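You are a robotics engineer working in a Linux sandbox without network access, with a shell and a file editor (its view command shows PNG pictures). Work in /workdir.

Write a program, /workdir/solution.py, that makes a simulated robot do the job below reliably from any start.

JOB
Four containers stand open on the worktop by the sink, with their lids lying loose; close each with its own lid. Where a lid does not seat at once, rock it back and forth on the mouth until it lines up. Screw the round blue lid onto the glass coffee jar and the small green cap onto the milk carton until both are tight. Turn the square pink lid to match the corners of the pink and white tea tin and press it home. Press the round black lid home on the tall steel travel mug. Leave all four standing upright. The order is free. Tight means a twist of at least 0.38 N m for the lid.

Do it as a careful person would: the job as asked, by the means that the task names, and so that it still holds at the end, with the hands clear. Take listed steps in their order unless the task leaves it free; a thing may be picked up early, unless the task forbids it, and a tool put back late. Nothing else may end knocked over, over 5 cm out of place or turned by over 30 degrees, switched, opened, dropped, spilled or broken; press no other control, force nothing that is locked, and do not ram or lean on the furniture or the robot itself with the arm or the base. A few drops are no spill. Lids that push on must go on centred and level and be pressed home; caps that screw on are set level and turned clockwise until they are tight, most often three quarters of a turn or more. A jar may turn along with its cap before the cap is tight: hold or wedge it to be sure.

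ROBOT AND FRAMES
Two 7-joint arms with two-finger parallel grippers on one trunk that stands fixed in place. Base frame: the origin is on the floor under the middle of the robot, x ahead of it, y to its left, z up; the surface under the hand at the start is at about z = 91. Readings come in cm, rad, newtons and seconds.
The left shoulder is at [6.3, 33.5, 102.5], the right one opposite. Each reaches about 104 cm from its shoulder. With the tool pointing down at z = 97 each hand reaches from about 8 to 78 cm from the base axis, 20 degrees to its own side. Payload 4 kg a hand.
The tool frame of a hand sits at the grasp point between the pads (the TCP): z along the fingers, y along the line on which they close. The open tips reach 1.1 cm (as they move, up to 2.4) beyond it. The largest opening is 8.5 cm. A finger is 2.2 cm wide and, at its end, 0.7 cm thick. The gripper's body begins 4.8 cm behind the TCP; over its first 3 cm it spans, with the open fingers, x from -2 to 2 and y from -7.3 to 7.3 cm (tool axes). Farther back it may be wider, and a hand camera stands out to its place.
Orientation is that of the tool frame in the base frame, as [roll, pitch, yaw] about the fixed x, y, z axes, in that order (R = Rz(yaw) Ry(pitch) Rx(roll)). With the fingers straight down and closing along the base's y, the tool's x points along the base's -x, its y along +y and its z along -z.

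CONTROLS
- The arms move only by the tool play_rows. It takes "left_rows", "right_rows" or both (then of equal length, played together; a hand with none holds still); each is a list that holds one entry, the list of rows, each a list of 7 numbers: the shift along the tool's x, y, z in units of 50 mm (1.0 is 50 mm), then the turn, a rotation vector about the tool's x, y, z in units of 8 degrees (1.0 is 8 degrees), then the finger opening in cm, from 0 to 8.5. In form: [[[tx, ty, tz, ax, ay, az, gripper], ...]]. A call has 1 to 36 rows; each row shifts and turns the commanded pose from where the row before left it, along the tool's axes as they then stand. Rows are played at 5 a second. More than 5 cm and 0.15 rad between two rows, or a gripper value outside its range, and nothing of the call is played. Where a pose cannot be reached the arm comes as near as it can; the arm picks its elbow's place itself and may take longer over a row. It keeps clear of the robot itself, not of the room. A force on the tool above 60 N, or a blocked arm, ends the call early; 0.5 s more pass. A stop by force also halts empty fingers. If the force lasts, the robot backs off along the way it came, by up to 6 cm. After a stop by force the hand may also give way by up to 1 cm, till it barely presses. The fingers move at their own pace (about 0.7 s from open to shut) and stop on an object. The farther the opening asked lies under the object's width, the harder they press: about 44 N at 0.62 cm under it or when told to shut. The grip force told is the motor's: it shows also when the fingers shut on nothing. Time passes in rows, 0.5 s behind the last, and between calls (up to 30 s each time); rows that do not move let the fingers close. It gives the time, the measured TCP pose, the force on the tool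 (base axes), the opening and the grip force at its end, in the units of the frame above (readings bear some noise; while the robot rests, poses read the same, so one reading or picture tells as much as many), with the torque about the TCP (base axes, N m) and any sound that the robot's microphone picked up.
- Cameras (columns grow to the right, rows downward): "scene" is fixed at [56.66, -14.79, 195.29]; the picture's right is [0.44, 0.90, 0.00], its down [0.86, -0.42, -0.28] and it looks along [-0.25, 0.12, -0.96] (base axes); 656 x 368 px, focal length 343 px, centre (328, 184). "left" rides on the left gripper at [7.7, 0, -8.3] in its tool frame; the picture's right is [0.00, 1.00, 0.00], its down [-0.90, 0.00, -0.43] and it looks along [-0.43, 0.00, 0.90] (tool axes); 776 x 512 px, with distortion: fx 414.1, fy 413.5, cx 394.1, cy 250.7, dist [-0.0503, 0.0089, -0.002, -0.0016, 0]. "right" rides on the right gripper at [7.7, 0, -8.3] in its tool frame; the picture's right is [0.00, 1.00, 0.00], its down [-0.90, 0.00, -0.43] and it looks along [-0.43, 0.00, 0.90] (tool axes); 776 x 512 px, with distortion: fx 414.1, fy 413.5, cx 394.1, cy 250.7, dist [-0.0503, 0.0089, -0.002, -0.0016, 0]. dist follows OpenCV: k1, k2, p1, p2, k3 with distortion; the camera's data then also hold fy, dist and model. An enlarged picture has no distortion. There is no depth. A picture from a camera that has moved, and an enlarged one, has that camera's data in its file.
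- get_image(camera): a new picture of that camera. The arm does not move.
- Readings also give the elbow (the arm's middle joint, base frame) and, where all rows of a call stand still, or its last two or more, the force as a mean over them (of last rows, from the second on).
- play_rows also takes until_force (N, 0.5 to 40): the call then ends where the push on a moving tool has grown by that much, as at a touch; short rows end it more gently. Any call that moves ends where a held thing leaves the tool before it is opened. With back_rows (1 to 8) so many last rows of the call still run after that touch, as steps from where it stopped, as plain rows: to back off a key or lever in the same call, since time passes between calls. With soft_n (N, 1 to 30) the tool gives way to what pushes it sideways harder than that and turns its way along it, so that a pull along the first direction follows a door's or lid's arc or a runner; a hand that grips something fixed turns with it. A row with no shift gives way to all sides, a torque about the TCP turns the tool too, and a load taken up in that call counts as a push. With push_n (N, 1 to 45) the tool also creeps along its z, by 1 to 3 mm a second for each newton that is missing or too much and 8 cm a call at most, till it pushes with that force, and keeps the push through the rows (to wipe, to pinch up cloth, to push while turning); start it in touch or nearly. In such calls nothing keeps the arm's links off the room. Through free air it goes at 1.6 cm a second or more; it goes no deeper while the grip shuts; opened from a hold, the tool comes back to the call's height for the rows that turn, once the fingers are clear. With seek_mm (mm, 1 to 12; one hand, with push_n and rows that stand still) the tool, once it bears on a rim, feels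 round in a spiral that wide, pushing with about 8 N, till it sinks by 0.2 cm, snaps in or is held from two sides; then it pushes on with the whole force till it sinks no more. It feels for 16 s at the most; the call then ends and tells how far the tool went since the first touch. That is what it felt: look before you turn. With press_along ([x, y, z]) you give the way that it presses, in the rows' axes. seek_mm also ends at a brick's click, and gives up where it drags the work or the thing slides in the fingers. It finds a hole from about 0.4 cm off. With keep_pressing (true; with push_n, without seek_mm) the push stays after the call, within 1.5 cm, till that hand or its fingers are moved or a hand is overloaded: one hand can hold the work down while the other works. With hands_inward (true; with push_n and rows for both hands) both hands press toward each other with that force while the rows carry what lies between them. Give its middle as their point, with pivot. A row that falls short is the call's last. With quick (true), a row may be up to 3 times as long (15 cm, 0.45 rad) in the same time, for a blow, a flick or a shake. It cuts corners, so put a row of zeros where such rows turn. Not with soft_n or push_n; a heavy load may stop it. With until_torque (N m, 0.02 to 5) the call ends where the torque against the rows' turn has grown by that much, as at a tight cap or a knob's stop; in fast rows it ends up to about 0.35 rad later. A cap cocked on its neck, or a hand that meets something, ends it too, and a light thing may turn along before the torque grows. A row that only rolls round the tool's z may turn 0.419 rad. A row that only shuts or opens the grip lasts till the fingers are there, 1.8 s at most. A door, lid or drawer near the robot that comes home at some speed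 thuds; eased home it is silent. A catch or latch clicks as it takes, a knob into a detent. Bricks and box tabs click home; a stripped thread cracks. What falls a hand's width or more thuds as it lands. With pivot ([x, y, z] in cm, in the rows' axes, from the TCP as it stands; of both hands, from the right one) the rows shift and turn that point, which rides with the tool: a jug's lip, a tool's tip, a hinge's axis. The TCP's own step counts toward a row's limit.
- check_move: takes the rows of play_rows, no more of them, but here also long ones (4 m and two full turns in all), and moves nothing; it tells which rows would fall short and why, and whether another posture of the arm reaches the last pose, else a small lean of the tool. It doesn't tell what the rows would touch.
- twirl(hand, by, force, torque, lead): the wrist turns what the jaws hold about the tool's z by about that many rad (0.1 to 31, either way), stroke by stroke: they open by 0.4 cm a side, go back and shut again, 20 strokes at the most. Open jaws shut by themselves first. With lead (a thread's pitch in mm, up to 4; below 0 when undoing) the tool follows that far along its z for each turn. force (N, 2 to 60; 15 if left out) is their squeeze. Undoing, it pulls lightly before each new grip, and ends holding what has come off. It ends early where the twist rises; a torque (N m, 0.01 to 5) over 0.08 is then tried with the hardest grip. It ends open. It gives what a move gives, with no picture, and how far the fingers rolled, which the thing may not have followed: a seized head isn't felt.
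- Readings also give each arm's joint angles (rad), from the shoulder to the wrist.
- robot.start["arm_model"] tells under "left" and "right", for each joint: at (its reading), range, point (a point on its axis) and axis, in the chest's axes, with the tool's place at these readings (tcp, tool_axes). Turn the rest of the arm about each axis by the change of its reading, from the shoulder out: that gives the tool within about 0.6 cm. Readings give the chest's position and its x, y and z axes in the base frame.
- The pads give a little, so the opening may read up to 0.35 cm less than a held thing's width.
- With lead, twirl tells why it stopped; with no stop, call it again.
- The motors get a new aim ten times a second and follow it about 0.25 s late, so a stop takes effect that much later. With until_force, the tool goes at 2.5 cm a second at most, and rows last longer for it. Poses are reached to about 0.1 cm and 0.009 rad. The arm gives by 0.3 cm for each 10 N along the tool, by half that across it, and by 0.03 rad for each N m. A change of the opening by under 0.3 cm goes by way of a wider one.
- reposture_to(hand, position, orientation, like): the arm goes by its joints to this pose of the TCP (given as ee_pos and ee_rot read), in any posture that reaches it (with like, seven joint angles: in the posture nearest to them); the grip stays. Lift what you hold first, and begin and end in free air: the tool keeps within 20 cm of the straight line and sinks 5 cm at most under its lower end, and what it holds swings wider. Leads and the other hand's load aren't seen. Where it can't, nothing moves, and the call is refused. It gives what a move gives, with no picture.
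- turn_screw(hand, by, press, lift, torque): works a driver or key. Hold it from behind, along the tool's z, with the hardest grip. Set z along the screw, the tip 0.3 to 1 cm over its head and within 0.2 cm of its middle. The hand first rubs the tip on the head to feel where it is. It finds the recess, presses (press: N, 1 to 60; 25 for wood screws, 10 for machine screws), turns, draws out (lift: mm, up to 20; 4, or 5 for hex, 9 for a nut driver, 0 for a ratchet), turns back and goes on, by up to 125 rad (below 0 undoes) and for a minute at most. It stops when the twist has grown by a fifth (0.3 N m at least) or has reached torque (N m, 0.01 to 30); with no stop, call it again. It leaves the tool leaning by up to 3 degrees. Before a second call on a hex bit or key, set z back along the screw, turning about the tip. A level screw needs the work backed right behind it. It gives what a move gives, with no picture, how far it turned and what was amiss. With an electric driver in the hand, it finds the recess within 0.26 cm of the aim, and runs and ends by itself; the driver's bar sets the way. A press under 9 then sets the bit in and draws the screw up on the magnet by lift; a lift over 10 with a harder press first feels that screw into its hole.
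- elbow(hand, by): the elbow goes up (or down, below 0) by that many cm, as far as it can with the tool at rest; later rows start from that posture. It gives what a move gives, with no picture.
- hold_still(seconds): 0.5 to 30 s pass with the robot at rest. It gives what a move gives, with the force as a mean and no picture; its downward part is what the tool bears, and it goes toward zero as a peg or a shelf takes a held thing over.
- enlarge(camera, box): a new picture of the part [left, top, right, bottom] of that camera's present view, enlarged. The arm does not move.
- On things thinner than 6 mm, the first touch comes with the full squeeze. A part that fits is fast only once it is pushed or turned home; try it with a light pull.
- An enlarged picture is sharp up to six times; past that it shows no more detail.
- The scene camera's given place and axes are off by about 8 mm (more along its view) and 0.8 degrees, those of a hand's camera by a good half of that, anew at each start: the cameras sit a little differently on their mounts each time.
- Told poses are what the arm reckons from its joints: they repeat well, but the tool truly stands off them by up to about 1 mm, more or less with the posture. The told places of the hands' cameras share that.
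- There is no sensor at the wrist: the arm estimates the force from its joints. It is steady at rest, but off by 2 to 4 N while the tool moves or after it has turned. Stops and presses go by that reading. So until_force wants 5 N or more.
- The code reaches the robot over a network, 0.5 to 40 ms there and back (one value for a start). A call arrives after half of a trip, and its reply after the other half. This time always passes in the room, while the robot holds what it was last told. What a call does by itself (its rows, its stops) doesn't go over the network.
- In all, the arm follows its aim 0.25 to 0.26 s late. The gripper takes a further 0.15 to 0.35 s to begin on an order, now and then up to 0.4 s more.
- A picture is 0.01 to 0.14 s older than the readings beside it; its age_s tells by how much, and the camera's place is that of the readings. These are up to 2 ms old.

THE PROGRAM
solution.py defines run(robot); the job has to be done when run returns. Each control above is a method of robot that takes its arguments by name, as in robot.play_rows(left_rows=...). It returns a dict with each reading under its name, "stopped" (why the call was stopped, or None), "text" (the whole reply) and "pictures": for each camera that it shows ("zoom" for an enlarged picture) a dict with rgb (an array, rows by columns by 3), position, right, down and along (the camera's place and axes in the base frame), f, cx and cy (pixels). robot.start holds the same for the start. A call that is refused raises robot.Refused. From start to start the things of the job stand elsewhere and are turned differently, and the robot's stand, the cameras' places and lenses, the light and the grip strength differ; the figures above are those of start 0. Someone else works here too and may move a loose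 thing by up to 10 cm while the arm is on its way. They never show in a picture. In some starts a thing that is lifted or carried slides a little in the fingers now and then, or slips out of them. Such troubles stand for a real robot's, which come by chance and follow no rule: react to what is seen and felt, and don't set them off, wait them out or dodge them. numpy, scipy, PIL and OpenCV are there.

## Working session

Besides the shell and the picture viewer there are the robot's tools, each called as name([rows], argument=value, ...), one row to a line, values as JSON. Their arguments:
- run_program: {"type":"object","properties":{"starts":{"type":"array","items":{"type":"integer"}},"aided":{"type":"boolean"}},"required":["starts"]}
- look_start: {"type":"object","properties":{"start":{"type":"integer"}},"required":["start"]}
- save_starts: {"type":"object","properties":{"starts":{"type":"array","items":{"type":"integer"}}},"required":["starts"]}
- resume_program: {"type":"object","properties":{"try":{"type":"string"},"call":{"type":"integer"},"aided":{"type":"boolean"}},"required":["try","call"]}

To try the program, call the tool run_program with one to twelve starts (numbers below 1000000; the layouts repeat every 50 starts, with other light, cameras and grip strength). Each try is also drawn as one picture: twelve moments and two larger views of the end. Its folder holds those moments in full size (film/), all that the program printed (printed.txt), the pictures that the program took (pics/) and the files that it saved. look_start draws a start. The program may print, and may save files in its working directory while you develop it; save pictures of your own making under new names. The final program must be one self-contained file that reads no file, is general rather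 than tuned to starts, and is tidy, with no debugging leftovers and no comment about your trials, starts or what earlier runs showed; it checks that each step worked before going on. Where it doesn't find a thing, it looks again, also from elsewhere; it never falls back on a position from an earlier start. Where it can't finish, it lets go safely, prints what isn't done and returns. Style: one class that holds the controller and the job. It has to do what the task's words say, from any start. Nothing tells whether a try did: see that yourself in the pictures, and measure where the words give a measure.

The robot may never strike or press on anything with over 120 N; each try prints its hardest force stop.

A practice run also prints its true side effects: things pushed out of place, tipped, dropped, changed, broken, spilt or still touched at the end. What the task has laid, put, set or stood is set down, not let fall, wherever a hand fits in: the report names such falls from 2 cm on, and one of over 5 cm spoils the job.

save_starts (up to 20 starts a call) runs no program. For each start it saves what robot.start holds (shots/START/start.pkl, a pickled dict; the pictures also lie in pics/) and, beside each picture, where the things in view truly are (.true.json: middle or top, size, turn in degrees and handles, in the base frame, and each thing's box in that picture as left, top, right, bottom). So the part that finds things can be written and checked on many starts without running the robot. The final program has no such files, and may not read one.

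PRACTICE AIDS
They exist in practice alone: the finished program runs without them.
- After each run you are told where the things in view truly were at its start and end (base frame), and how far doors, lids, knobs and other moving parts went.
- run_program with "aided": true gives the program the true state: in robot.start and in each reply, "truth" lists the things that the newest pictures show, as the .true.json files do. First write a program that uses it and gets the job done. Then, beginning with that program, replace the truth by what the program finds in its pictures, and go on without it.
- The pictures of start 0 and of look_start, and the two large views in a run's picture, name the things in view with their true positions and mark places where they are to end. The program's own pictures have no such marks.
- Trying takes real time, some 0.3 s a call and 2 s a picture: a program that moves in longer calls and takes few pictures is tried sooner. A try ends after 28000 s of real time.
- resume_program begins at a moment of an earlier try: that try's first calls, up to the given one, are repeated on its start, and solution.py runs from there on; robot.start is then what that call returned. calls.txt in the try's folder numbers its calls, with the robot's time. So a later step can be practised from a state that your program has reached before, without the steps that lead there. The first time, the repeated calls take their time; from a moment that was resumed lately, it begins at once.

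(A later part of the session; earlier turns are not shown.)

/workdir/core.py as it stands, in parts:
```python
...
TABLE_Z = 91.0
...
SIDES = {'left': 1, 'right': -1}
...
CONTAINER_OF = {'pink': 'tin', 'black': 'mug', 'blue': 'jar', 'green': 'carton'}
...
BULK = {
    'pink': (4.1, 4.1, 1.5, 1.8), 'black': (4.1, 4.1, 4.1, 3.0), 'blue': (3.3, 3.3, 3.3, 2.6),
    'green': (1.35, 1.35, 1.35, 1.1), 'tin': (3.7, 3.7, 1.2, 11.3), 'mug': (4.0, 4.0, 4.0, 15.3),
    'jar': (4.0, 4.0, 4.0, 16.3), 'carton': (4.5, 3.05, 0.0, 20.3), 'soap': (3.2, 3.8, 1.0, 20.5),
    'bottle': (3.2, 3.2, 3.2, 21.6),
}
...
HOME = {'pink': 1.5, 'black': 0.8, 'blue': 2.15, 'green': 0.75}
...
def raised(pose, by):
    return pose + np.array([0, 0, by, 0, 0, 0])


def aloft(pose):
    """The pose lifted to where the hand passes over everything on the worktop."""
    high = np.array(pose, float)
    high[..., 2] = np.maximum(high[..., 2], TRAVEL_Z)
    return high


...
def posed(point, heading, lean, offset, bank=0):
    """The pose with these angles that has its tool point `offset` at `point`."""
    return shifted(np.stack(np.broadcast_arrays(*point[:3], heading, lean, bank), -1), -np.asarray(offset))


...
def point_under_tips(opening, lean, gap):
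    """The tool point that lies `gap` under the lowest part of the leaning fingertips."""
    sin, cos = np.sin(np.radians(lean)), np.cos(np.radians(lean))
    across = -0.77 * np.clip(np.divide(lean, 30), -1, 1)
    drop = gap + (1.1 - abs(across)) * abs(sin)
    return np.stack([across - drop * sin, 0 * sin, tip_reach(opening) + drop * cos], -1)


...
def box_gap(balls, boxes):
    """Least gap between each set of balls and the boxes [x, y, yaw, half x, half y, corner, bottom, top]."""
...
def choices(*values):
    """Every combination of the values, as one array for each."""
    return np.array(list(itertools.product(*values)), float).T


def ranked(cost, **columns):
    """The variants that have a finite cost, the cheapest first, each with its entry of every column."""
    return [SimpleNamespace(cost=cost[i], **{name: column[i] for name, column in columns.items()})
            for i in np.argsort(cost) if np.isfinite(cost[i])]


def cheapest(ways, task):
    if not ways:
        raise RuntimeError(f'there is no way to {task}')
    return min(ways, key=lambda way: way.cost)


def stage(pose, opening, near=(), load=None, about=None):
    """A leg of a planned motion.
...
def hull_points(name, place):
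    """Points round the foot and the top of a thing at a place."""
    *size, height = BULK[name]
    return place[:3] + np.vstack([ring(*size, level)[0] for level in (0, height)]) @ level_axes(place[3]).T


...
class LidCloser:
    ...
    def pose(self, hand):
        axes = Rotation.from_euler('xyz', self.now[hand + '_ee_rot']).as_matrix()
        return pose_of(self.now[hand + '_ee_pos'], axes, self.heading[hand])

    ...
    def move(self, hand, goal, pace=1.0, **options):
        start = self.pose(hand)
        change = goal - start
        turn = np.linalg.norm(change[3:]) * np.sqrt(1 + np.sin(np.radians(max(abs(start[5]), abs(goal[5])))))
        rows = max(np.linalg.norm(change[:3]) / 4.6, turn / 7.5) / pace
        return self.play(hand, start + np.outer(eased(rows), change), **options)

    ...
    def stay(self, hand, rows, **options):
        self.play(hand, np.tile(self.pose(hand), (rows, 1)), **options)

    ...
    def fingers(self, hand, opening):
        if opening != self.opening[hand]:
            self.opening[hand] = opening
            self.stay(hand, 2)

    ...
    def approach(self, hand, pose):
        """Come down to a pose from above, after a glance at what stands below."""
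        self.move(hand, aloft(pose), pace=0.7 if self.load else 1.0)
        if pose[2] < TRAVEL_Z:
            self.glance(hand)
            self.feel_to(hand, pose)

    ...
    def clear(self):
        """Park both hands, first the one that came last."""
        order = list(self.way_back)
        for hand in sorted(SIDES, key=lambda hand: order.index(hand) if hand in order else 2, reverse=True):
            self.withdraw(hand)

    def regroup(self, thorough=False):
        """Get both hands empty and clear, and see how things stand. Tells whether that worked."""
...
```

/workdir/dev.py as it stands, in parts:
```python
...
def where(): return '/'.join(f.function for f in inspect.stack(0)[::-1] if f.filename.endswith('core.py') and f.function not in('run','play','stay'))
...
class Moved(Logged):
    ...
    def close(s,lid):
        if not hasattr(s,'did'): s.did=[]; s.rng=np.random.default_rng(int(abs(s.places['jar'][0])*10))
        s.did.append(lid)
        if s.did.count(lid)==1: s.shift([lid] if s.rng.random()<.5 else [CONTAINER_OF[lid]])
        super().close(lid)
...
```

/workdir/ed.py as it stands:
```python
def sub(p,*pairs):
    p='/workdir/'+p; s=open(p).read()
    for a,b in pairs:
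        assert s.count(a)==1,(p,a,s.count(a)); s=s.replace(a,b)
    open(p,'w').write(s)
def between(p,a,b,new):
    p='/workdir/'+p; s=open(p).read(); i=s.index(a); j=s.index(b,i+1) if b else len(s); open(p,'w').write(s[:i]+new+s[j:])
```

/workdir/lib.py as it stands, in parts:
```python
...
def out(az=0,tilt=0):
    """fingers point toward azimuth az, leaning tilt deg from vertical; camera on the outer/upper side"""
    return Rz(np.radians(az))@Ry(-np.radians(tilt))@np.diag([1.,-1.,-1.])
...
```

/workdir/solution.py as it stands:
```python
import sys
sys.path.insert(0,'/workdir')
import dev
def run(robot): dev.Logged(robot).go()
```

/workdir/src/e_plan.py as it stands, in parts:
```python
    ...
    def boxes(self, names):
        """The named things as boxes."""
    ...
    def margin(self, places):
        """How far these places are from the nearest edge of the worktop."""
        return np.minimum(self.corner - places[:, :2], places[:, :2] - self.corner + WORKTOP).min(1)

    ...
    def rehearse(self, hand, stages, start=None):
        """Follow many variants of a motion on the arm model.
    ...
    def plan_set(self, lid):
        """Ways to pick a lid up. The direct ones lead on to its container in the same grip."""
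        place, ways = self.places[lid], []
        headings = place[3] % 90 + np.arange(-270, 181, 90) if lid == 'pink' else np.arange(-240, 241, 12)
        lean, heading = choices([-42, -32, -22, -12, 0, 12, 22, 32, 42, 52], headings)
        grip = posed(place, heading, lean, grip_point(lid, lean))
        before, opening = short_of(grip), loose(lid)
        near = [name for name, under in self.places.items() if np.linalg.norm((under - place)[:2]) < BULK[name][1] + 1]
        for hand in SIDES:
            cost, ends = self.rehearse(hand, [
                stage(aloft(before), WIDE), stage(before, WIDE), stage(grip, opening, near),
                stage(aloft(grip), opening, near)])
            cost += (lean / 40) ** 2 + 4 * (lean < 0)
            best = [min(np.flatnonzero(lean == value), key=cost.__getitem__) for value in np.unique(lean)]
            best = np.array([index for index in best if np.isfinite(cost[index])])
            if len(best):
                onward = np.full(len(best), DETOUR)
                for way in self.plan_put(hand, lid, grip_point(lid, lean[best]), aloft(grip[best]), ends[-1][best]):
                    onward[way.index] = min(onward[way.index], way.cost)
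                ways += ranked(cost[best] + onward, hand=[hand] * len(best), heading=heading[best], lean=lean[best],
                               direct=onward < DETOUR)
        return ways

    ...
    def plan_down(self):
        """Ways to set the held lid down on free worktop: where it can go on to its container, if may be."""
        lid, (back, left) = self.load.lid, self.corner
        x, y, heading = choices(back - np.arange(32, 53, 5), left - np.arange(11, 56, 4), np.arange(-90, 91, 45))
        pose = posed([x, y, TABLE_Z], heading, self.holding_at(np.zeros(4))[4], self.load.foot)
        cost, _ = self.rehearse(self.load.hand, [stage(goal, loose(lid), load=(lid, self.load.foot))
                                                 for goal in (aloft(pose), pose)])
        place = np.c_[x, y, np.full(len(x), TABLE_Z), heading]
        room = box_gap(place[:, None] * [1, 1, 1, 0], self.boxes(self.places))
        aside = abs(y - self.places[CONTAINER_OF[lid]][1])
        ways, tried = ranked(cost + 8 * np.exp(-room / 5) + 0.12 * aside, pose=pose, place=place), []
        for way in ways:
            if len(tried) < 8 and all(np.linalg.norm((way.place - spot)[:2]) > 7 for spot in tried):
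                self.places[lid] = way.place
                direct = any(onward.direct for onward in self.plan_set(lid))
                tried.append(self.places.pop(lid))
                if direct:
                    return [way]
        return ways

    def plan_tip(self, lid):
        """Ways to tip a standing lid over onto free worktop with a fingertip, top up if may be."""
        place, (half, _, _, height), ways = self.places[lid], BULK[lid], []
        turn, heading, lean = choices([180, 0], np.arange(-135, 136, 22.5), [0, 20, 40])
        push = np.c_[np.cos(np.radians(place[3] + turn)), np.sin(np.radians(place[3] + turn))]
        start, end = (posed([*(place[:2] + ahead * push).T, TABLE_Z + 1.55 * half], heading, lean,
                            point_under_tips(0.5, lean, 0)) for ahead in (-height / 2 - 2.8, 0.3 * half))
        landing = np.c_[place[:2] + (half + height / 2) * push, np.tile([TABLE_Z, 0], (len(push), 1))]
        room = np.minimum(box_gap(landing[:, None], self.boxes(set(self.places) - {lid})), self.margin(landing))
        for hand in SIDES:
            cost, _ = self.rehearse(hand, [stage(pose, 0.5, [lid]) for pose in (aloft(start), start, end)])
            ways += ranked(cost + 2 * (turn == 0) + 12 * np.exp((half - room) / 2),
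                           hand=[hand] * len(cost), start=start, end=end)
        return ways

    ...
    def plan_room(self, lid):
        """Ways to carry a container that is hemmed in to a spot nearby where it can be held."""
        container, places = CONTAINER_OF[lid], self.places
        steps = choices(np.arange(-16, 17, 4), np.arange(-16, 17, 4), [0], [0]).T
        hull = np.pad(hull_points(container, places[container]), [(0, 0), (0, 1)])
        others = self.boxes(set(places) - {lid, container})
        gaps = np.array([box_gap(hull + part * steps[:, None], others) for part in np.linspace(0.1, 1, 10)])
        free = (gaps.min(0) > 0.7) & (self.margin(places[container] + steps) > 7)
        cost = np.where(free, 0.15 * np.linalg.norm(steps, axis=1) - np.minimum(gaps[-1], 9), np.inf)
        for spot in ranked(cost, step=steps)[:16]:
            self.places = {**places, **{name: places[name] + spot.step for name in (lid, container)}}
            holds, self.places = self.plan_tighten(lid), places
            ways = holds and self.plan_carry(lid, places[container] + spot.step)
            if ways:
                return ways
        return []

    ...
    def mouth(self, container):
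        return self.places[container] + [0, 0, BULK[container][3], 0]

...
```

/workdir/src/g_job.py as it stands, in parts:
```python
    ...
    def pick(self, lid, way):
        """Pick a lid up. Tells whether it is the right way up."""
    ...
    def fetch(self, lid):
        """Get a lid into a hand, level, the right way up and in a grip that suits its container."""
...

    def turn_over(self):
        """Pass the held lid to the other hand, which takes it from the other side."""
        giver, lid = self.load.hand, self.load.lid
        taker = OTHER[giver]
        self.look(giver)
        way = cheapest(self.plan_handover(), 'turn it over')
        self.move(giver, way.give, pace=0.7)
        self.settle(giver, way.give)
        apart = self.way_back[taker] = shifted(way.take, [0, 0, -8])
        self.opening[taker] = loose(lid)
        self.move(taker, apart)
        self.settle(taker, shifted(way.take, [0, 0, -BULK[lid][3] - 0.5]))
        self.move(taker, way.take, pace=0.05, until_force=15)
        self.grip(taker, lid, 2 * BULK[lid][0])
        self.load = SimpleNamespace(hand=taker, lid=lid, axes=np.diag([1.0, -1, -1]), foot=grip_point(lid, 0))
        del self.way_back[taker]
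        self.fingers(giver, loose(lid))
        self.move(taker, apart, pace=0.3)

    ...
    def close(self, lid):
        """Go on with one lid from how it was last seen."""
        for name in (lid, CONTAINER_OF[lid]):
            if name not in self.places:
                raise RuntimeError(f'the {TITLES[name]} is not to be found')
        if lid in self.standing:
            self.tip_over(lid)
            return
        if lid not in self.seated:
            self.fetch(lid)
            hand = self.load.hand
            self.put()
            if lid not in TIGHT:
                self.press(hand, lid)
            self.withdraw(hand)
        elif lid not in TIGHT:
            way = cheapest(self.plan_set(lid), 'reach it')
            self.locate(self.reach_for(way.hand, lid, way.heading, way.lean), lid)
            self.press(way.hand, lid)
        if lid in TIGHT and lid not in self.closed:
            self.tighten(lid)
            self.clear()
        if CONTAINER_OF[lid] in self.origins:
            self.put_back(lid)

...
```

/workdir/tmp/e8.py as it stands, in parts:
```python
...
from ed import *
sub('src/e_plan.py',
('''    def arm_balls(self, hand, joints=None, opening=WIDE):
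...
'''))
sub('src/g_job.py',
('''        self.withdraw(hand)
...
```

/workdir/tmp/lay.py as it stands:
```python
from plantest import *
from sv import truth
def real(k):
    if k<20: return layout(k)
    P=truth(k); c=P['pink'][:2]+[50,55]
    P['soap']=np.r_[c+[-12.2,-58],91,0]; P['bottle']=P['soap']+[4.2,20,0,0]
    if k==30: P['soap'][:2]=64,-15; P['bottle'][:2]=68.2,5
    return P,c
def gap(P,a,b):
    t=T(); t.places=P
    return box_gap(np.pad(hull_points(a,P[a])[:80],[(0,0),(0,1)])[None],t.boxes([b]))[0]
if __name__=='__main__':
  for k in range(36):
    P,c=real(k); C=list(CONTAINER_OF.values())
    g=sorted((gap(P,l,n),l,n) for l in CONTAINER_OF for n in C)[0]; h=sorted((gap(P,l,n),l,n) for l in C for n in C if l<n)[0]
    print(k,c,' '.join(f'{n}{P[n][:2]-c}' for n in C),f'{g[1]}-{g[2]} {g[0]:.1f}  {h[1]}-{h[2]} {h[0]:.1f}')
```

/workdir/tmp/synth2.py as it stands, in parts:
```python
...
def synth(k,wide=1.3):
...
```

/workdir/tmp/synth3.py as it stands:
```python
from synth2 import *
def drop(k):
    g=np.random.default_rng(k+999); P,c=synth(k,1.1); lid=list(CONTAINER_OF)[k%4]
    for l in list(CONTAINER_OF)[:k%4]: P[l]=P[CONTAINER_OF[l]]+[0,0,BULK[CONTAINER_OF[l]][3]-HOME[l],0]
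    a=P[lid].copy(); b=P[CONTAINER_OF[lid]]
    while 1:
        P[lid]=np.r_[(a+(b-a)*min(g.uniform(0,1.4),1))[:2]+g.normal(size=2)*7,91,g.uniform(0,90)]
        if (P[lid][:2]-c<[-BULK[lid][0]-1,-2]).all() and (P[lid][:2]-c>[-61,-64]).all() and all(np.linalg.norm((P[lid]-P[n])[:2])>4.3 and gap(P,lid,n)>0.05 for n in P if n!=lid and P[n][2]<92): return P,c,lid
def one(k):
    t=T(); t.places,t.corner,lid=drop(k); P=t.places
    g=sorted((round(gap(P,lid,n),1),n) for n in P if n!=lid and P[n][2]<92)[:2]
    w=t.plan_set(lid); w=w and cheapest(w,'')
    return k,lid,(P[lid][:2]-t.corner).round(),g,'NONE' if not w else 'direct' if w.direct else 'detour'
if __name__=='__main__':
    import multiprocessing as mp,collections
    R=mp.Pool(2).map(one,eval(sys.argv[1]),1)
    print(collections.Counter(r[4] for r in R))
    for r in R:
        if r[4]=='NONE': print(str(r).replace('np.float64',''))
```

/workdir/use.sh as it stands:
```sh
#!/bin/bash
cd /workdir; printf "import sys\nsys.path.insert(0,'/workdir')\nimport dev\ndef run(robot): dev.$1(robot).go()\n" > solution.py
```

```bash
cd /workdir && python - <<'E'
from ed import *
sub('src/e_plan.py',('''else np.arange(-240, 241, 12)
        lean, heading = choices([-42, -32, -22, -12, 0, 12, 22, 32, 42, 52], headings)''','''else np.arange(-180, 181, 10)
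        lean, heading = choices([0, 12, 22, 32, 42, 52], headings)'''),
('''            cost += (lean / 40) ** 2 + 4 * (lean < 0)
''','''            cost += (lean / 40) ** 2
'''))
between('src/e_plan.py','        ways, tried = ranked(cost + 8','    def plan_tip','''        return self.handiest(lid, ranked(cost + 8 * np.exp(-room / 5) + 0.12 * aside, pose=pose, place=place))

    def handiest(self, lid, ways):
        """Of these ways to leave a lid at some place, the first from which it can go straight to its container.

        If a few tries bring none, all the ways are given back.
        """
        places, tried = self.places, []
        for way in ways:
            if len(tried) < 8 and all(np.linalg.norm((way.place - spot)[:2]) > 7 for spot in tried):
                self.places = {**places, lid: way.place}
                picks, self.places = self.plan_set(lid), places
                if any(pick.direct for pick in picks):
                    return [way]
                tried.append(way.place)
        return ways

    def free_steps(self, name, riding=None):
        """Straight steps over the worktop that take a thing clear of the others, the roomiest and shortest first."""
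        steps = choices(np.arange(-16, 17, 4), np.arange(-16, 17, 4), [0], [0]).T
        hull = np.pad(hull_points(name, self.places[name]), [(0, 0), (0, 1)])
        others = self.boxes(set(self.places) - {name, riding})
        gaps = np.array([box_gap(hull + part * steps[:, None], others) for part in np.linspace(0, 1, 11)])
        free = (gaps[1:].min(0) > min(0.7, gaps[0, 0] / 2)) & (self.margin(self.places[name] + steps) > 7)
        cost = 0.15 * np.linalg.norm(steps, axis=1) - np.minimum(gaps[-1], 9)
        return ranked(np.where(free & steps.any(1), cost, np.inf), step=steps)

    def plan_drag(self, lid):
        """Ways to draw a lid out into the open, with the shut fingertips on its top."""
        place, ways = self.places[lid], []
        lean, heading, bank = choices([-30, -15, 0, 15, 30, 45, 60], np.arange(-210, 211, 12), [-35, -18, 0, 18, 35])
        corner = point_under_tips(0.5, lean, 0) + np.outer(np.sign(bank), [0, 0.8, 0])
        start = posed(place + [0, 0, BULK[lid][3], 0], heading, lean, corner, bank)
        for hand in SIDES:
            cost, ends = self.rehearse(hand, [stage(aloft(start), 0.5), stage(start, 0.5, [lid])])
            cost += (lean / 50) ** 2 + (bank / 30) ** 2
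            best = np.argsort(cost)[:min(40, np.isfinite(cost).sum())]
            for spot in self.free_steps(lid) if len(best) else ():
                end = start[best] + np.r_[spot.step, 0, 0]
                onward, _ = self.rehearse(hand, [stage(pose, 0.5, [lid]) for pose in (end, aloft(end))],
                                          (start[best], ends[-1][best]))
                ways += ranked(cost[best] + onward + spot.cost, hand=[hand] * len(end), start=start[best],
                               place=[place + spot.step] * len(end))
        return self.handiest(lid, sorted(ways, key=lambda way: way.cost))

''')
between('src/e_plan.py','''        steps = choices(np.arange(-16, 17, 4), np.arange(-16, 17, 4), [0], [0]).T
        hull = np.pad(hull_points(container''','            self.places = {**places, **{name','''        for spot in self.free_steps(container, lid)[:16]:
''')
sub('src/g_job.py',('''    def turn_over(self):''','''    def drag(self, lid):
        """Draw a lid that no grip reaches out into the open."""
        way = cheapest(self.plan_drag(lid), 'get at it')
        self.fingers(way.hand, 0.5)
        self.approach(way.hand, raised(way.start, 1))
        self.stay(way.hand, 12, push_n=8)
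        self.move(way.hand, self.pose(way.hand) + np.r_[way.place - self.places[lid], 0, 0], pace=0.15, push_n=8)

    def turn_over(self):'''),
('''        if lid not in self.seated:
            self.fetch(lid)''','''        if self.places[lid][2] < TABLE_Z + 2 and not self.plan_set(lid):
            self.drag(lid)
            return
        if lid not in self.seated:
            self.fetch(lid)'''))
E
./build.sh; cd tmp; cat > d32.py <<'E'
from synth3 import *
K=[10,11,25,45,51,54,63,67,75,77,86,94,103,111,120,128,135,137,151,152,158,183,199,202,215,226,233]
def one(k):
    t=T()
    if k==30: (t.places,t.corner),lid=real(30),'green'
    elif k<0: (t.places,t.corner),lid=synth(-k),'green'
    else: t.places,t.corner,lid=drop(k)
    if k<0 or k==30:
        for l in ('pink','black','blue'): t.places[l]=t.mouth(CONTAINER_OF[l])-[0,0,HOME[l],0]
    o=[k,lid,t.places[lid][:2].round()]; t0=time.time()
    for i in range(4):
        w=t.plan_set(lid)
        if w: o.append('PICK'+' direct'*int(cheapest(w,'').direct)); break
        w=t.plan_drag(lid)
        if not w: o.append('STUCK'); break
        w=cheapest(w,''); o+=[w.hand,w.start[3:],(w.place-t.places[lid])[:2],round(w.cost,1)]; t.places[lid]=w.place
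    return *o,round(time.time()-t0)
if __name__=='__main__':
    import multiprocessing as mp
    for r in mp.Pool(2).imap(one,[30,-48,-65,-108,-144,-313]+K): print(*r,flush=True)
E
time python d32.py
```

```text
1673 core.py
30 green [28. 10.] right [186. -30. -18.] [ 0. 16.] -2.9 PICK direct 4
-48 green [28.  5.] right [174. -30. -18.] [ 0. 12.] -3.2 PICK direct 5
-65 green [28.  0.] PICK direct 0
-108 green [28. 10.] right [186. -30. -18.] [ 0. 12.] -1.9 PICK direct 4
-144 green [28. 10.] right [186. -30. -18.] [ 0. 12.] -2.7 PICK direct 4
-313 green [28.  5.] right [114.   0. -35.] [ 0. -4.] 5.3 PICK direct 2
10 blue [74. 11.] left [-54.  60. -35.] [4. 8.] -0.7 PICK direct 3
11 green [45.  9.] left [-162.  -30.   18.] [-12.   4.] -0.2 PICK direct 4
25 black [52. -6.] left [-138.  -30.   35.] [-8.  0.] 3.7 PICK direct 4
45 black [84.  6.] left [-66.  60.  18.] [-4. 16.] -2.4 PICK direct 2
51 green [52. 15.] right [174. -30. -18.] [-12.   0.] -0.8 PICK direct 5
54 blue [ 51. -22.] right [66. 60.  0.] [-4. -8.] -1.4 PICK direct 3
63 green [47.  1.] right [-102.  -15.   35.] [-12.  -4.] 0.1 PICK direct 5
67 green [61. 10.] left [-102.   60.   18.] [ 4. 12.] -1.3 PICK direct 3
75 green [65. 14.] right [162. -15. -35.] [-4. -4.] 3.9 PICK direct 3
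77 black [53. 12.] left [-78.  15.  18.] [ 8. -4.] -0.1 PICK direct 3
86 blue [ 59. -17.] right [-54.  15.  18.] [-16.   0.] -3.8 PICK direct 5
94 blue [48.  0.] left [-126.    0.   35.] [-12.   8.] 1.0 PICK direct 4
103 green [63. -7.] STUCK 1
111 green [60.  1.] STUCK 1
120 pink [ 59. -26.] right [42. 60. 18.] [0. 4.] 9.0 STUCK 3
128 pink [ 52. -19.] right [-90.   0.  18.] [-12.  -4.] -1.7 PICK direct 3
135 green [50.  7.] STUCK 1
137 black [62. 15.] right [-78. -15.  35.] [-16. -12.] 1.3 PICK direct 4
151 green [66. 20.] left [-90.  60.  18.] [4. 4.] 3.5 PICK direct 2
152 pink [ 56. -23.] right [-30.  30.   0.] [-8.  4.] -0.1 PICK direct 3
158 blue [56. 17.] STUCK 1
183 green [73. 11.] left [-78.  60.   0.] [0. 8.] -2.2 PICK direct 2
199 green [78. 21.] left [-66.  60.   0.] [0. 4.] -1.5 PICK direct 2
202 blue [46. -8.] right [126.   0. -35.] [-8. -4.] 5.8 PICK direct 3
215 green [74.  9.] right [102.  45. -35.] [-4. -8.] 1.3 PICK direct 3
226 blue [55. 11.] left [-90.  60.   0.] [ 4. 12.] -3.3 PICK direct 4
233 black [57. 10.] left [-30.  15. -18.] [ 0. -4.] 3.4 PICK direct 3
real	0m49.955s
user	1m35.933s
sys	0m1.853s
```

```bash
cd /workdir; sed -n '150,260p' dev.py; cat tmp/mixed.txt; cd tmp; python -c "
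from lay import *
for k in range(36): print(k,real(k)[0]['jar'][:2],end='; ')"
```

```text
        super().close(lid)
    def tighten(s,lid):
        if 'T'+lid not in s.did: s.did.append('T'+lid); s.shift([CONTAINER_OF[lid],lid])
        super().tighten(lid)
class Askew(Logged):
    """Pretends once that each screw lid went on askew."""
    def screw(s,hand,lid,swing):
        s.did=getattr(s,'did',[])
        if lid in s.did: return super().screw(hand,lid,swing)
        s.did.append(lid); return s.stroke(hand,lid,s.pose(hand),swing)
def Mixed(robot):
    x,y=things(robot.start['truth'])['jar']['centre'][:2]
    for l in open('/workdir/tmp/mixed.txt'):
        a,b,c=l.split()
        if abs(float(a)-x)+abs(float(b)-y)<0.25: return globals()[c](robot)
    return Logged(robot)

class Hemmed(Logged):
    def plan_tighten(s,lid):
        c=CONTAINER_OF[lid]; s.first=getattr(s,'first',{}); p=s.first.setdefault(c,s.places[c].copy())
        return [] if np.linalg.norm((p-s.places[c])[:2])<2 else super().plan_tighten(lid)

class JarTurn(Logged):
    def run(s):
        s.unfold(); s.regroup(); s.places['blue']=s.mouth('jar')-[0,0,HOME['blue'],0]
        w=cheapest([w for h in SIDES for w in s.plan_turn(h,'blue') if w.swing>70],''); p=s.grip_pose('blue',w.heading,w.lean)
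        s.locate(s.reach_for(w.hand,'blue',w.heading,w.lean),'jar'); s.places['blue'][:2]=s.places['jar'][:2]; p=s.grip_pose('blue',w.heading,w.lean)
        s.settle(w.hand,p); s.fingers(w.hand,5); s.swing(w.hand,s.places['jar'],70,pace=.5); s.withdraw(w.hand)

class Black(Logged):
    def job(s):
        s.regroup()
        try: s.close('black')
        except RuntimeError as e: print('Trouble',e); s.robot.get_image(camera='scene'); s.robot.get_image(camera='left')

class Presses(Logged):
    """Only the push-on lids, at a forced lean; optionally the first press is cut off."""
    lean=None; cut=False
    def plan_set(s,lid):
        w=super().plan_set(lid)
        return ([x for x in w if x.lean==s.lean and x.direct] if lid not in s.seated else []) or w
    def press(s,hand,lid):
        s.did=getattr(s,'did',[])
        if s.cut and lid not in s.did: s.did.append(lid); raise RuntimeError('pretend')
        super().press(hand,lid)
    def done(s,lid): return lid in TIGHT or super().done(lid)
class P52(Presses): lean=52
class P42(Presses): lean=42
class PCut(Presses): cut=True
class Cocked(Presses):
    """Lets go of each push-on lid once while it is cocked or lies on the rim."""
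    def seat(s,mouth,side):
        s.bad=getattr(s,'bad',[]); lid,hand=s.load.lid,s.load.hand
        if lid in s.bad: return super().seat(mouth,side)
        s.bad.append(lid); m=mouth+np.r_[level_axes(mouth[3]+s.side)[:,0]*s.off,0]
        s.feel_to(hand,raised(s.holding_at(m),1.5)); s.settle(hand,raised(s.holding_at(m),.4)); s.sink(m); s.stay(hand,8,push_n=12); return True
class CA(Cocked): side=180; off=.4; lean=42
class CB(Cocked): side=0; off=.4
class CC(Cocked): side=90; off=.5
class Check(Logged):
    """After a finished try: true lid heights, and how much farther the screw lids can be turned."""
    crank=False
    def run(s):
        s.heading=dict.fromkeys(SIDES,0.); s.survey(False); T=s.robot.T
        out=lambda *a: print(*a,file=sys.__stdout__)
        out({n:(T[n]['foot_top_z'][0],T[n]['tilt'],round(float(np.linalg.norm(np.subtract(T[n]['centre'],T[c]['centre'])[:2])),1),T[c]['tilt']) for n,c in CONTAINER_OF.items()})
        rel=lambda l:T[l]['yaw']-T[CONTAINER_OF[l]]['yaw']
        for lid in TIGHT:
            s.turned[lid]=400; a=rel(lid); s.tighten(lid); s.clear(); out(lid,'turned on by',wrapped(a-rel(lid)))
    def identify(s,views):
        for n in BULK:
            if n in s.robot.T: s.places[n]=place_of(n,s.robot.T[n])
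        s.places['soap'][3]=0; s.seated=set(CONTAINER_OF)
        for l,c in CONTAINER_OF.items(): s.places[l]=s.mouth(c)-[0,0,HOME[l],0]
        return True
class Crank(Check):
    def screw(s,hand,lid,swing):
        for k in range(8): s.swing(hand,s.places[lid],2.5,pace=.3); print(lid,round(s.twist(hand,s.places[lid]),2),end=' ',file=sys.__stdout__)
        s.fingers(hand,loose(lid)); return 0
66.0 5.7 P42
58.2 -14.0 CA
62.3 9.8 CB
58.3 6.8 CC
62.3 -22.3 PCut
72.1 -0.3 CB
65.9 -1.1 CA
61.2 -11.8 P52
0 [38.   4.4]; 1 [ 58.2 -14. ]; 2 [ 52.2 -19.3]; 3 [ 58.  -12.5]; 4 [46.3 -1.9]; 5 [40.2 -7.8]; 6 [ 62.3 -22.3]; 7 [45.5 -7.7]; 8 [ 50.4 -15.6]; 9 [49.1 -9.2]; 10 [72.1 -0.3]; 11 [62.3  9.8]; 12 [ 41.4 -16.1]; 13 [45.2  0.9]; 14 [ 48.3 -11.1]; 15 [65.3 -1.2]; 16 [ 61.2 -11.8]; 17 [ 43.5 -10.2]; 18 [58.3  6.8]; 19 [65.9 -1.1]; 20 [69.4 -1.5]; 21 [45.1 10.2]; 22 [50.5 -2.4]; 23 [50.7 11.4]; 24 [66.   5.7]; 25 [ 57.2 -17. ]; 26 [56.1 -6.7]; 27 [ 43.4 -17.6]; 28 [ 61.4 -15.5]; 29 [60.1  6.2]; 30 [53.1 17.7]; 31 [43.4  1.2]; 32 [ 53.4 -28.6]; 33 [ 46.6 -11.4]; 34 [63.5  3.9]; 35 [ 54.5 -14. ]; 
```

```bash
cd /workdir; cat >> dev.py <<'E'

class Drag(Logged):
    def job(s):
        s.regroup(); s.random=np.random.default_rng(int(abs(s.places['jar'][0])*10))
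        for lid in CONTAINER_OF:
            s.variety=25
            try: s.drag(lid)
            except RuntimeError as e: print('Trouble',lid,e)
            s.variety=0; s.regroup()
    def plan_drag(s,lid):
        w=super().plan_drag(lid)
        if w: x=cheapest(w,''); print('DRAG',lid,x.hand,x.start,s.places[lid],'->',x.place)
        return w
class Hide(Drag):
    """Drags lids to where they cannot be picked, then gets them out again."""
    hiding=False
    def free_steps(s,name,riding=None):
        if not s.hiding: return super().free_steps(name,riding)
        steps=choices(np.arange(-4,31,1.),np.arange(-20,21,1.),[0],[0]).T; hull=np.pad(hull_points(name,s.places[name])[:80:2],[(0,0),(0,1)]); P=s.places
        gaps=np.array([box_gap(hull+part*steps[:,None],s.boxes(set(P)-{name})) for part in np.linspace(0,1,15)]); out=[]
        for w in ranked(np.where((gaps.min(0)>.4)&(gaps[-1]<1.5),s.random.random(len(steps)),np.inf),step=steps)[:25]:
            s.places={**P,name:P[name]+w.step}
            if not s.plan_set(name): out.append(w)
        s.places=P; return out
    def handiest(s,lid,ways): return ways if s.hiding else super().handiest(lid,ways)
    def job(s):
        s.regroup()
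        for lid in('green','blue','black','pink'):
            s.hiding=True
            try: s.drag(lid)
            except RuntimeError as e: print('Trouble hiding',lid,e); s.clear(); continue
            finally: s.hiding=False
            s.lifted.add(lid); s.regroup()
            for k in range(3):
                if s.plan_set(lid): print('END free',lid,k); break
                try: s.close(lid)
                except RuntimeError as e: print('Trouble',lid,e)
                s.regroup()
E
cat > tmp/mixed.txt <<'E'
58.2 -14.0 Drag
61.2 -11.8 Drag
38.0 4.4 Hide
62.3 9.8 Hide
45.2 0.9 Hide
43.4 -17.6 Hide
41.4 -16.1 Hide
E
./use.sh Mixed
```

```text
(no output)
```

run_program(starts=[30,151,66,50,61,63,127,62], aided=true)

```text
start 30: the program ran to its end; ended at 789 s after 445 calls; force stops 0; side effects: none; picture: runs/037_start30/film.png
truly, at the start (base frame, cm): coffee jar middle [53.1, 17.7, 99.1], turned -43.0 degrees; tea tin middle [40.7, -18.4, 96.6], turned -138.0 degrees; long life milk carton middle [35.1, 11.7, 101.1], turned 74.0 degrees; travel mug middle [44.3, 29.9, 98.6], turned 108.0 degrees; lid middle [28.0, 26.0, 92.5], turned 90.0 degrees; washing-up liquid pump middle [62.9, -15.0, 109.4], slid to -0.0 (shut 0.0, open 1.3); lid middle [28.0, 10.0, 91.5], turned 90.0 degrees; lid middle [28.0, -4.0, 92.3], turned 90.0 degrees; lid middle [30.0, -18.0, 91.9], turned 90.0 degrees; lid middle [68.2, 5.0, 112.0], turned 90.0 degrees; washing-up liquid middle [64.0, -15.0, 98.6], turned 90.0 degrees; water bottle middle [68.2, 5.0, 101.6], turned 90.0 degrees
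truly, at the end (base frame, cm): coffee jar middle [53.2, 17.7, 99.1], turned -46.0 degrees; tea tin middle [40.9, -18.4, 96.6], turned -138.0 degrees; long life milk carton middle [35.5, 11.0, 101.1], turned 65.0 degrees; travel mug middle [44.3, 29.9, 98.6], turned 108.0 degrees; lid middle [44.3, 29.9, 107.0], turned 131.0 degrees; tap spout middle [65.0, -56.0, 118.2], turned to 0.0 degrees (shut 0.0, open 60.0); lid middle [40.9, -18.4, 101.7], turned 132.0 degrees; lid middle [35.5, 11.0, 111.1], turned -164.0 degrees; lid middle [53.2, 17.7, 106.3], turned -149.0 degrees
truly, parts that move: washing-up liquid pump slides from 0 (shut) to 13 (open) mm: -0 at the start, -0 to -0 on the way, -0 at the end; tap spout turns from 0 (shut) to 60 (open) degrees: 0 at the start, 0 to 0 on the way, 0 at the end; top left service counter drawer slides from 0 (shut) to 475 (open) mm: 0 at the start, 0 to 0 on the way, 0 at the end; second left service counter drawer slides from 0 (shut) to 475 (open) mm: 0 at the start, 0 to 0 on the way, 0 at the end

start 151: the program ran to its end; ended at 316 s after 152 calls; force stops 0; side effects: none; picture: runs/037_start151/film.png
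truly, at the start (base frame, cm): coffee jar middle [58.2, -14.0, 99.1], turned -150.0 degrees; tea tin middle [66.6, -29.8, 96.6], turned -22.0 degrees; long life milk carton middle [55.0, -1.7, 101.1], turned -78.0 degrees; travel mug middle [75.1, 22.8, 98.6], turned -33.0 degrees; lid middle [38.0, -9.0, 92.3], turned 90.0 degrees; lid middle [38.0, 21.0, 92.5], turned 90.0 degrees; lid middle [40.0, -23.0, 91.9], turned 90.0 degrees; lid middle [38.0, 5.0, 91.5], turned 90.0 degrees
truly, at the end (base frame, cm): coffee jar middle [58.2, -14.0, 99.1], turned -150.0 degrees; tea tin middle [66.6, -29.8, 96.6], turned -22.0 degrees; long life milk carton middle [55.0, -1.7, 101.1], turned -78.0 degrees; travel mug middle [75.1, 22.8, 98.6], turned -33.0 degrees; lid middle [37.2, -23.3, 91.9], turned 89.0 degrees; lid middle [46.3, 24.7, 92.5], turned 90.0 degrees
truly, parts that move: washing-up liquid pump slides from 0 (shut) to 13 (open) mm: -0 at the start, -0 to -0 on the way, -0 at the end; tap spout turns from 0 (shut) to 60 (open) degrees: 0 at the start, 0 to 0 on the way, 0 at the end; top left service counter drawer slides from 0 (shut) to 475 (open) mm: 0 at the start, 0 to 0 on the way, 0 at the end; second left service counter drawer slides from 0 (shut) to 475 (open) mm: 0 at the start, 0 to 0 on the way, 0 at the end

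start 66: the program ran to its end; ended at 320 s after 152 calls; force stops 0; side effects: none; picture: runs/037_start66/film.png
truly, at the start (base frame, cm): coffee jar middle [61.2, -11.8, 99.1], turned 156.0 degrees; tea tin middle [62.6, -28.0, 96.6], turned -134.0 degrees; long life milk carton middle [56.3, 2.8, 101.1], turned -169.0 degrees; travel mug middle [63.9, 18.1, 98.6], turned 59.0 degrees; lid middle [35.0, -23.0, 91.9], turned 90.0 degrees; lid middle [33.0, 21.0, 92.5], turned 90.0 degrees; lid middle [33.0, -9.0, 92.3], turned 90.0 degrees; lid middle [33.0, 5.0, 91.5], turned 90.0 degrees; washing-up liquid pump middle [71.7, -25.3, 109.4], slid to -0.0 (shut 0.0, open 1.3)
truly, at the end (base frame, cm): coffee jar middle [61.2, -11.8, 99.1], turned 156.0 degrees; tea tin middle [62.6, -28.0, 96.6], turned -134.0 degrees; long life milk carton middle [56.3, 2.8, 101.1], turned -169.0 degrees; travel mug middle [63.9, 18.1, 98.6], turned 59.0 degrees; lid middle [29.1, 21.1, 92.5], turned 90.0 degrees; tap spout middle [70.0, -61.0, 118.2], turned to 0.0 degrees (shut 0.0, open 60.0)
truly, parts that move: washing-up liquid pump slides from 0 (shut) to 13 (open) mm: -0 at the start, -0 to -0 on the way, -0 at the end; tap spout turns from 0 (shut) to 60 (open) degrees: 0 at the start, 0 to 0 on the way, 0 at the end; top left service counter drawer slides from 0 (shut) to 475 (open) mm: 0 at the start, 0 to 0 on the way, 0 at the end; second left service counter drawer slides from 0 (shut) to 475 (open) mm: 0 at the start, 0 to 0 on the way, 0 at the end

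start 50: the program ran to its end; ended at 357 s after 142 calls; force stops 0; side effects: none; picture: runs/037_start50/film.png
truly, at the start (base frame, cm): coffee jar middle [38.0, 4.4, 99.1], turned 65.0 degrees; tea tin middle [58.0, -27.3, 96.6], turned -4.0 degrees; long life milk carton middle [50.8, -14.5, 101.1], turned 93.0 degrees; travel mug middle [53.8, 5.3, 98.6], turned 71.0 degrees; lid middle [28.0, -14.0, 92.3], turned 90.0 degrees; lid middle [30.0, -28.0, 91.9], turned 90.0 degrees; lid middle [28.0, 16.0, 92.5], turned 90.0 degrees; lid middle [28.0, 0.0, 91.5], turned 90.0 degrees; washing-up liquid pump middle [66.7, -29.2, 109.4], slid to -0.0 (shut 0.0, open 1.3); lid middle [72.0, -9.2, 112.0], turned 90.0 degrees; water bottle middle [72.0, -9.2, 101.6], turned 90.0 degrees; washing-up liquid middle [67.8, -29.2, 98.6], turned 90.0 degrees
truly, at the end (base frame, cm): coffee jar middle [38.0, 4.4, 99.1], turned 65.0 degrees; tea tin middle [58.0, -27.3, 96.6], turned -4.0 degrees; long life milk carton middle [50.8, -14.5, 101.1], turned 93.0 degrees; travel mug middle [53.8, 5.3, 98.6], turned 71.0 degrees; lid middle [44.5, -25.3, 91.9], turned 86.0 degrees
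truly, parts that move: washing-up liquid pump slides from 0 (shut) to 13 (open) mm: -0 at the start, -0 to -0 on the way, -0 at the end; tap spout turns from 0 (shut) to 60 (open) degrees: 0 at the start, 0 to 0 on the way, 0 at the end

start 61: the program ran to its end; ended at 149 s after 59 calls; force stops 0; side effects: none; picture: runs/037_start61/film.png
truly, at the start (base frame, cm): coffee jar middle [62.3, 9.8, 99.1], turned -64.0 degrees; tea tin middle [57.7, -13.7, 96.6], turned 150.0 degrees; long life milk carton middle [43.9, 7.4, 101.1], turned 157.0 degrees; travel mug middle [59.9, 24.7, 98.6], turned 11.0 degrees; lid middle [33.0, -9.0, 92.3], turned 90.0 degrees; lid middle [33.0, 21.0, 92.5], turned 90.0 degrees; lid middle [35.0, -23.0, 91.9], turned 90.0 degrees; washing-up liquid pump middle [67.5, -20.0, 109.4], slid to -0.0 (shut 0.0, open 1.3); lid middle [33.0, 5.0, 91.5], turned 90.0 degrees; lid middle [72.8, 0.0, 112.0], turned 90.0 degrees; washing-up liquid middle [68.6, -20.0, 98.6], turned 90.0 degrees
truly, at the end (base frame, cm): coffee jar middle [62.3, 9.8, 99.1], turned -64.0 degrees; tea tin middle [57.7, -13.7, 96.6], turned 150.0 degrees; long life milk carton middle [43.9, 7.4, 101.1], turned 157.0 degrees; travel mug middle [59.9, 24.7, 98.6], turned 11.0 degrees; lid middle [35.0, -23.0, 91.9], turned 90.0 degrees; lid middle [33.0, 21.0, 92.5], turned 90.0 degrees; tap spout middle [70.0, -61.1, 118.2], turned to 0.0 degrees (shut 0.0, open 60.0)
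truly, parts that move: washing-up liquid pump slides from 0 (shut) to 13 (open) mm: -0 at the start, -0 to -0 on the way, -0 at the end; tap spout turns from 0 (shut) to 60 (open) degrees: 0 at the start, 0 to 0 on the way, 0 at the end; top left service counter drawer slides from 0 (shut) to 475 (open) mm: 0 at the start, 0 to 0 on the way, 0 at the end; second left service counter drawer slides from 0 (shut) to 475 (open) mm: 0 at the start, 0 to 0 on the way, 0 at the end

start 63: the program ran to its end; ended at 416 s after 155 calls; force stops 0; side effects: none; picture: runs/037_start63/film.png
truly, at the start (base frame, cm): coffee jar middle [45.2, 0.9, 99.1], turned -95.0 degrees; tea tin middle [58.5, -26.4, 96.6], turned -19.0 degrees; long life milk carton middle [62.7, -1.8, 101.1], turned -72.0 degrees; travel mug middle [50.9, 26.5, 98.6], turned 119.0 degrees; lid middle [38.0, 21.0, 92.5], turned 90.0 degrees; lid middle [38.0, 5.0, 91.5], turned 90.0 degrees; lid middle [38.0, -9.0, 92.3], turned 90.0 degrees; lid middle [40.0, -23.0, 91.9], turned 90.0 degrees
truly, at the end (base frame, cm): coffee jar middle [45.2, 0.9, 99.1], turned -95.0 degrees; tea tin middle [58.5, -26.4, 96.6], turned -19.0 degrees; long life milk carton middle [62.7, -1.8, 101.1], turned -72.0 degrees; travel mug middle [50.9, 26.5, 98.6], turned 119.0 degrees; lid middle [38.0, 21.0, 92.5], turned 90.0 degrees
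truly, parts that move: washing-up liquid pump slides from 0 (shut) to 13 (open) mm: -0 at the start, -0 to -0 on the way, -0 at the end; tap spout turns from 0 (shut) to 60 (open) degrees: 0 at the start, 0 to 0 on the way, 0 at the end; top left service counter drawer slides from 0 (shut) to 475 (open) mm: 0 at the start, 0 to 0 on the way, 0 at the end; second left service counter drawer slides from 0 (shut) to 475 (open) mm: 0 at the start, 0 to 0 on the way, 0 at the end

start 127: the program ran to its end; ended at 436 s after 154 calls; force stops 0; side effects: none; picture: runs/037_start127/film.png
truly, at the start (base frame, cm): coffee jar middle [43.4, -17.6, 99.1], turned 45.0 degrees; tea tin middle [60.3, -19.8, 96.6], turned -56.0 degrees; long life milk carton middle [42.0, -4.9, 101.1], turned -175.0 degrees; travel mug middle [37.5, 15.1, 98.6], turned -94.0 degrees; lid middle [30.0, -28.0, 91.9], turned 90.0 degrees; lid middle [28.0, -14.0, 92.3], turned 90.0 degrees; lid middle [28.0, 16.0, 92.5], turned 90.0 degrees; lid middle [28.0, 0.0, 91.5], turned 90.0 degrees; washing-up liquid pump middle [66.7, -34.5, 109.4], slid to -0.0 (shut 0.0, open 1.3); lid middle [72.0, -14.5, 112.0], turned 90.0 degrees
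truly, at the end (base frame, cm): coffee jar middle [43.4, -17.6, 99.1], turned 45.0 degrees; tea tin middle [60.3, -19.8, 96.6], turned -56.0 degrees; long life milk carton middle [42.0, -4.9, 101.1], turned -175.0 degrees; travel mug middle [37.5, 15.1, 98.6], turned -94.0 degrees; washing-up liquid pump middle [66.7, -34.5, 109.4], slid to -0.0 (shut 0.0, open 1.3)
truly, parts that move: washing-up liquid pump slides from 0 (shut) to 13 (open) mm: -0 at the start, -0 to -0 on the way, -0 at the end; tap spout turns from 0 (shut) to 60 (open) degrees: 0 at the start, 0 to 0 on the way, 0 at the end

start 62: the program ran to its end; ended at 144 s after 59 calls; force stops 0; side effects: none; picture: runs/037_start62/film.png
truly, at the start (base frame, cm): coffee jar middle [41.4, -16.1, 99.1], turned 87.0 degrees; tea tin middle [55.0, -15.4, 96.6], turned -131.0 degrees; long life milk carton middle [42.5, 8.2, 101.1], turned 145.0 degrees; travel mug middle [60.7, 12.3, 98.6], turned -98.0 degrees; lid middle [28.0, -9.0, 92.3], turned 90.0 degrees; lid middle [30.0, -23.0, 91.9], turned 90.0 degrees; lid middle [28.0, 5.0, 91.5], turned 90.0 degrees; lid middle [28.0, 21.0, 92.5], turned 90.0 degrees; washing-up liquid pump middle [66.7, -25.7, 109.4], slid to -0.0 (shut 0.0, open 1.3); lid middle [72.0, -5.7, 112.0], turned 90.0 degrees; washing-up liquid middle [67.8, -25.7, 98.6], turned 90.0 degrees; water bottle middle [72.0, -5.7, 101.6], turned 90.0 degrees; top left service counter drawer middle [42.5, 3.4, 78.7], slid to 0.0 (shut 0.0, open 47.5)
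truly, at the end (base frame, cm): coffee jar middle [41.4, -16.1, 99.1], turned 87.0 degrees; tea tin middle [55.0, -15.4, 96.6], turned -131.0 degrees; long life milk carton middle [42.5, 8.2, 101.1], turned 145.0 degrees; travel mug middle [60.7, 12.3, 98.6], turned -98.0 degrees; tap spout middle [65.0, -61.1, 118.2], turned to 0.0 degrees (shut 0.0, open 60.0); lid middle [28.0, 21.0, 92.5], turned 90.0 degrees; lid middle [31.3, -18.6, 91.9], turned 89.0 degrees
truly, parts that move: washing-up liquid pump slides from 0 (shut) to 13 (open) mm: -0 at the start, -0 to -0 on the way, -0 at the end; top left service counter drawer slides from 0 (shut) to 475 (open) mm: 0 at the start, 0 to 0 on the way, 0 at the end; tap spout turns from 0 (shut) to 60 (open) degrees: 0 at the start, 0 to 0 on the way, 0 at the end; second left service counter drawer slides from 0 (shut) to 475 (open) mm: 0 at the start, 0 to 0 on the way, 0 at the end
```

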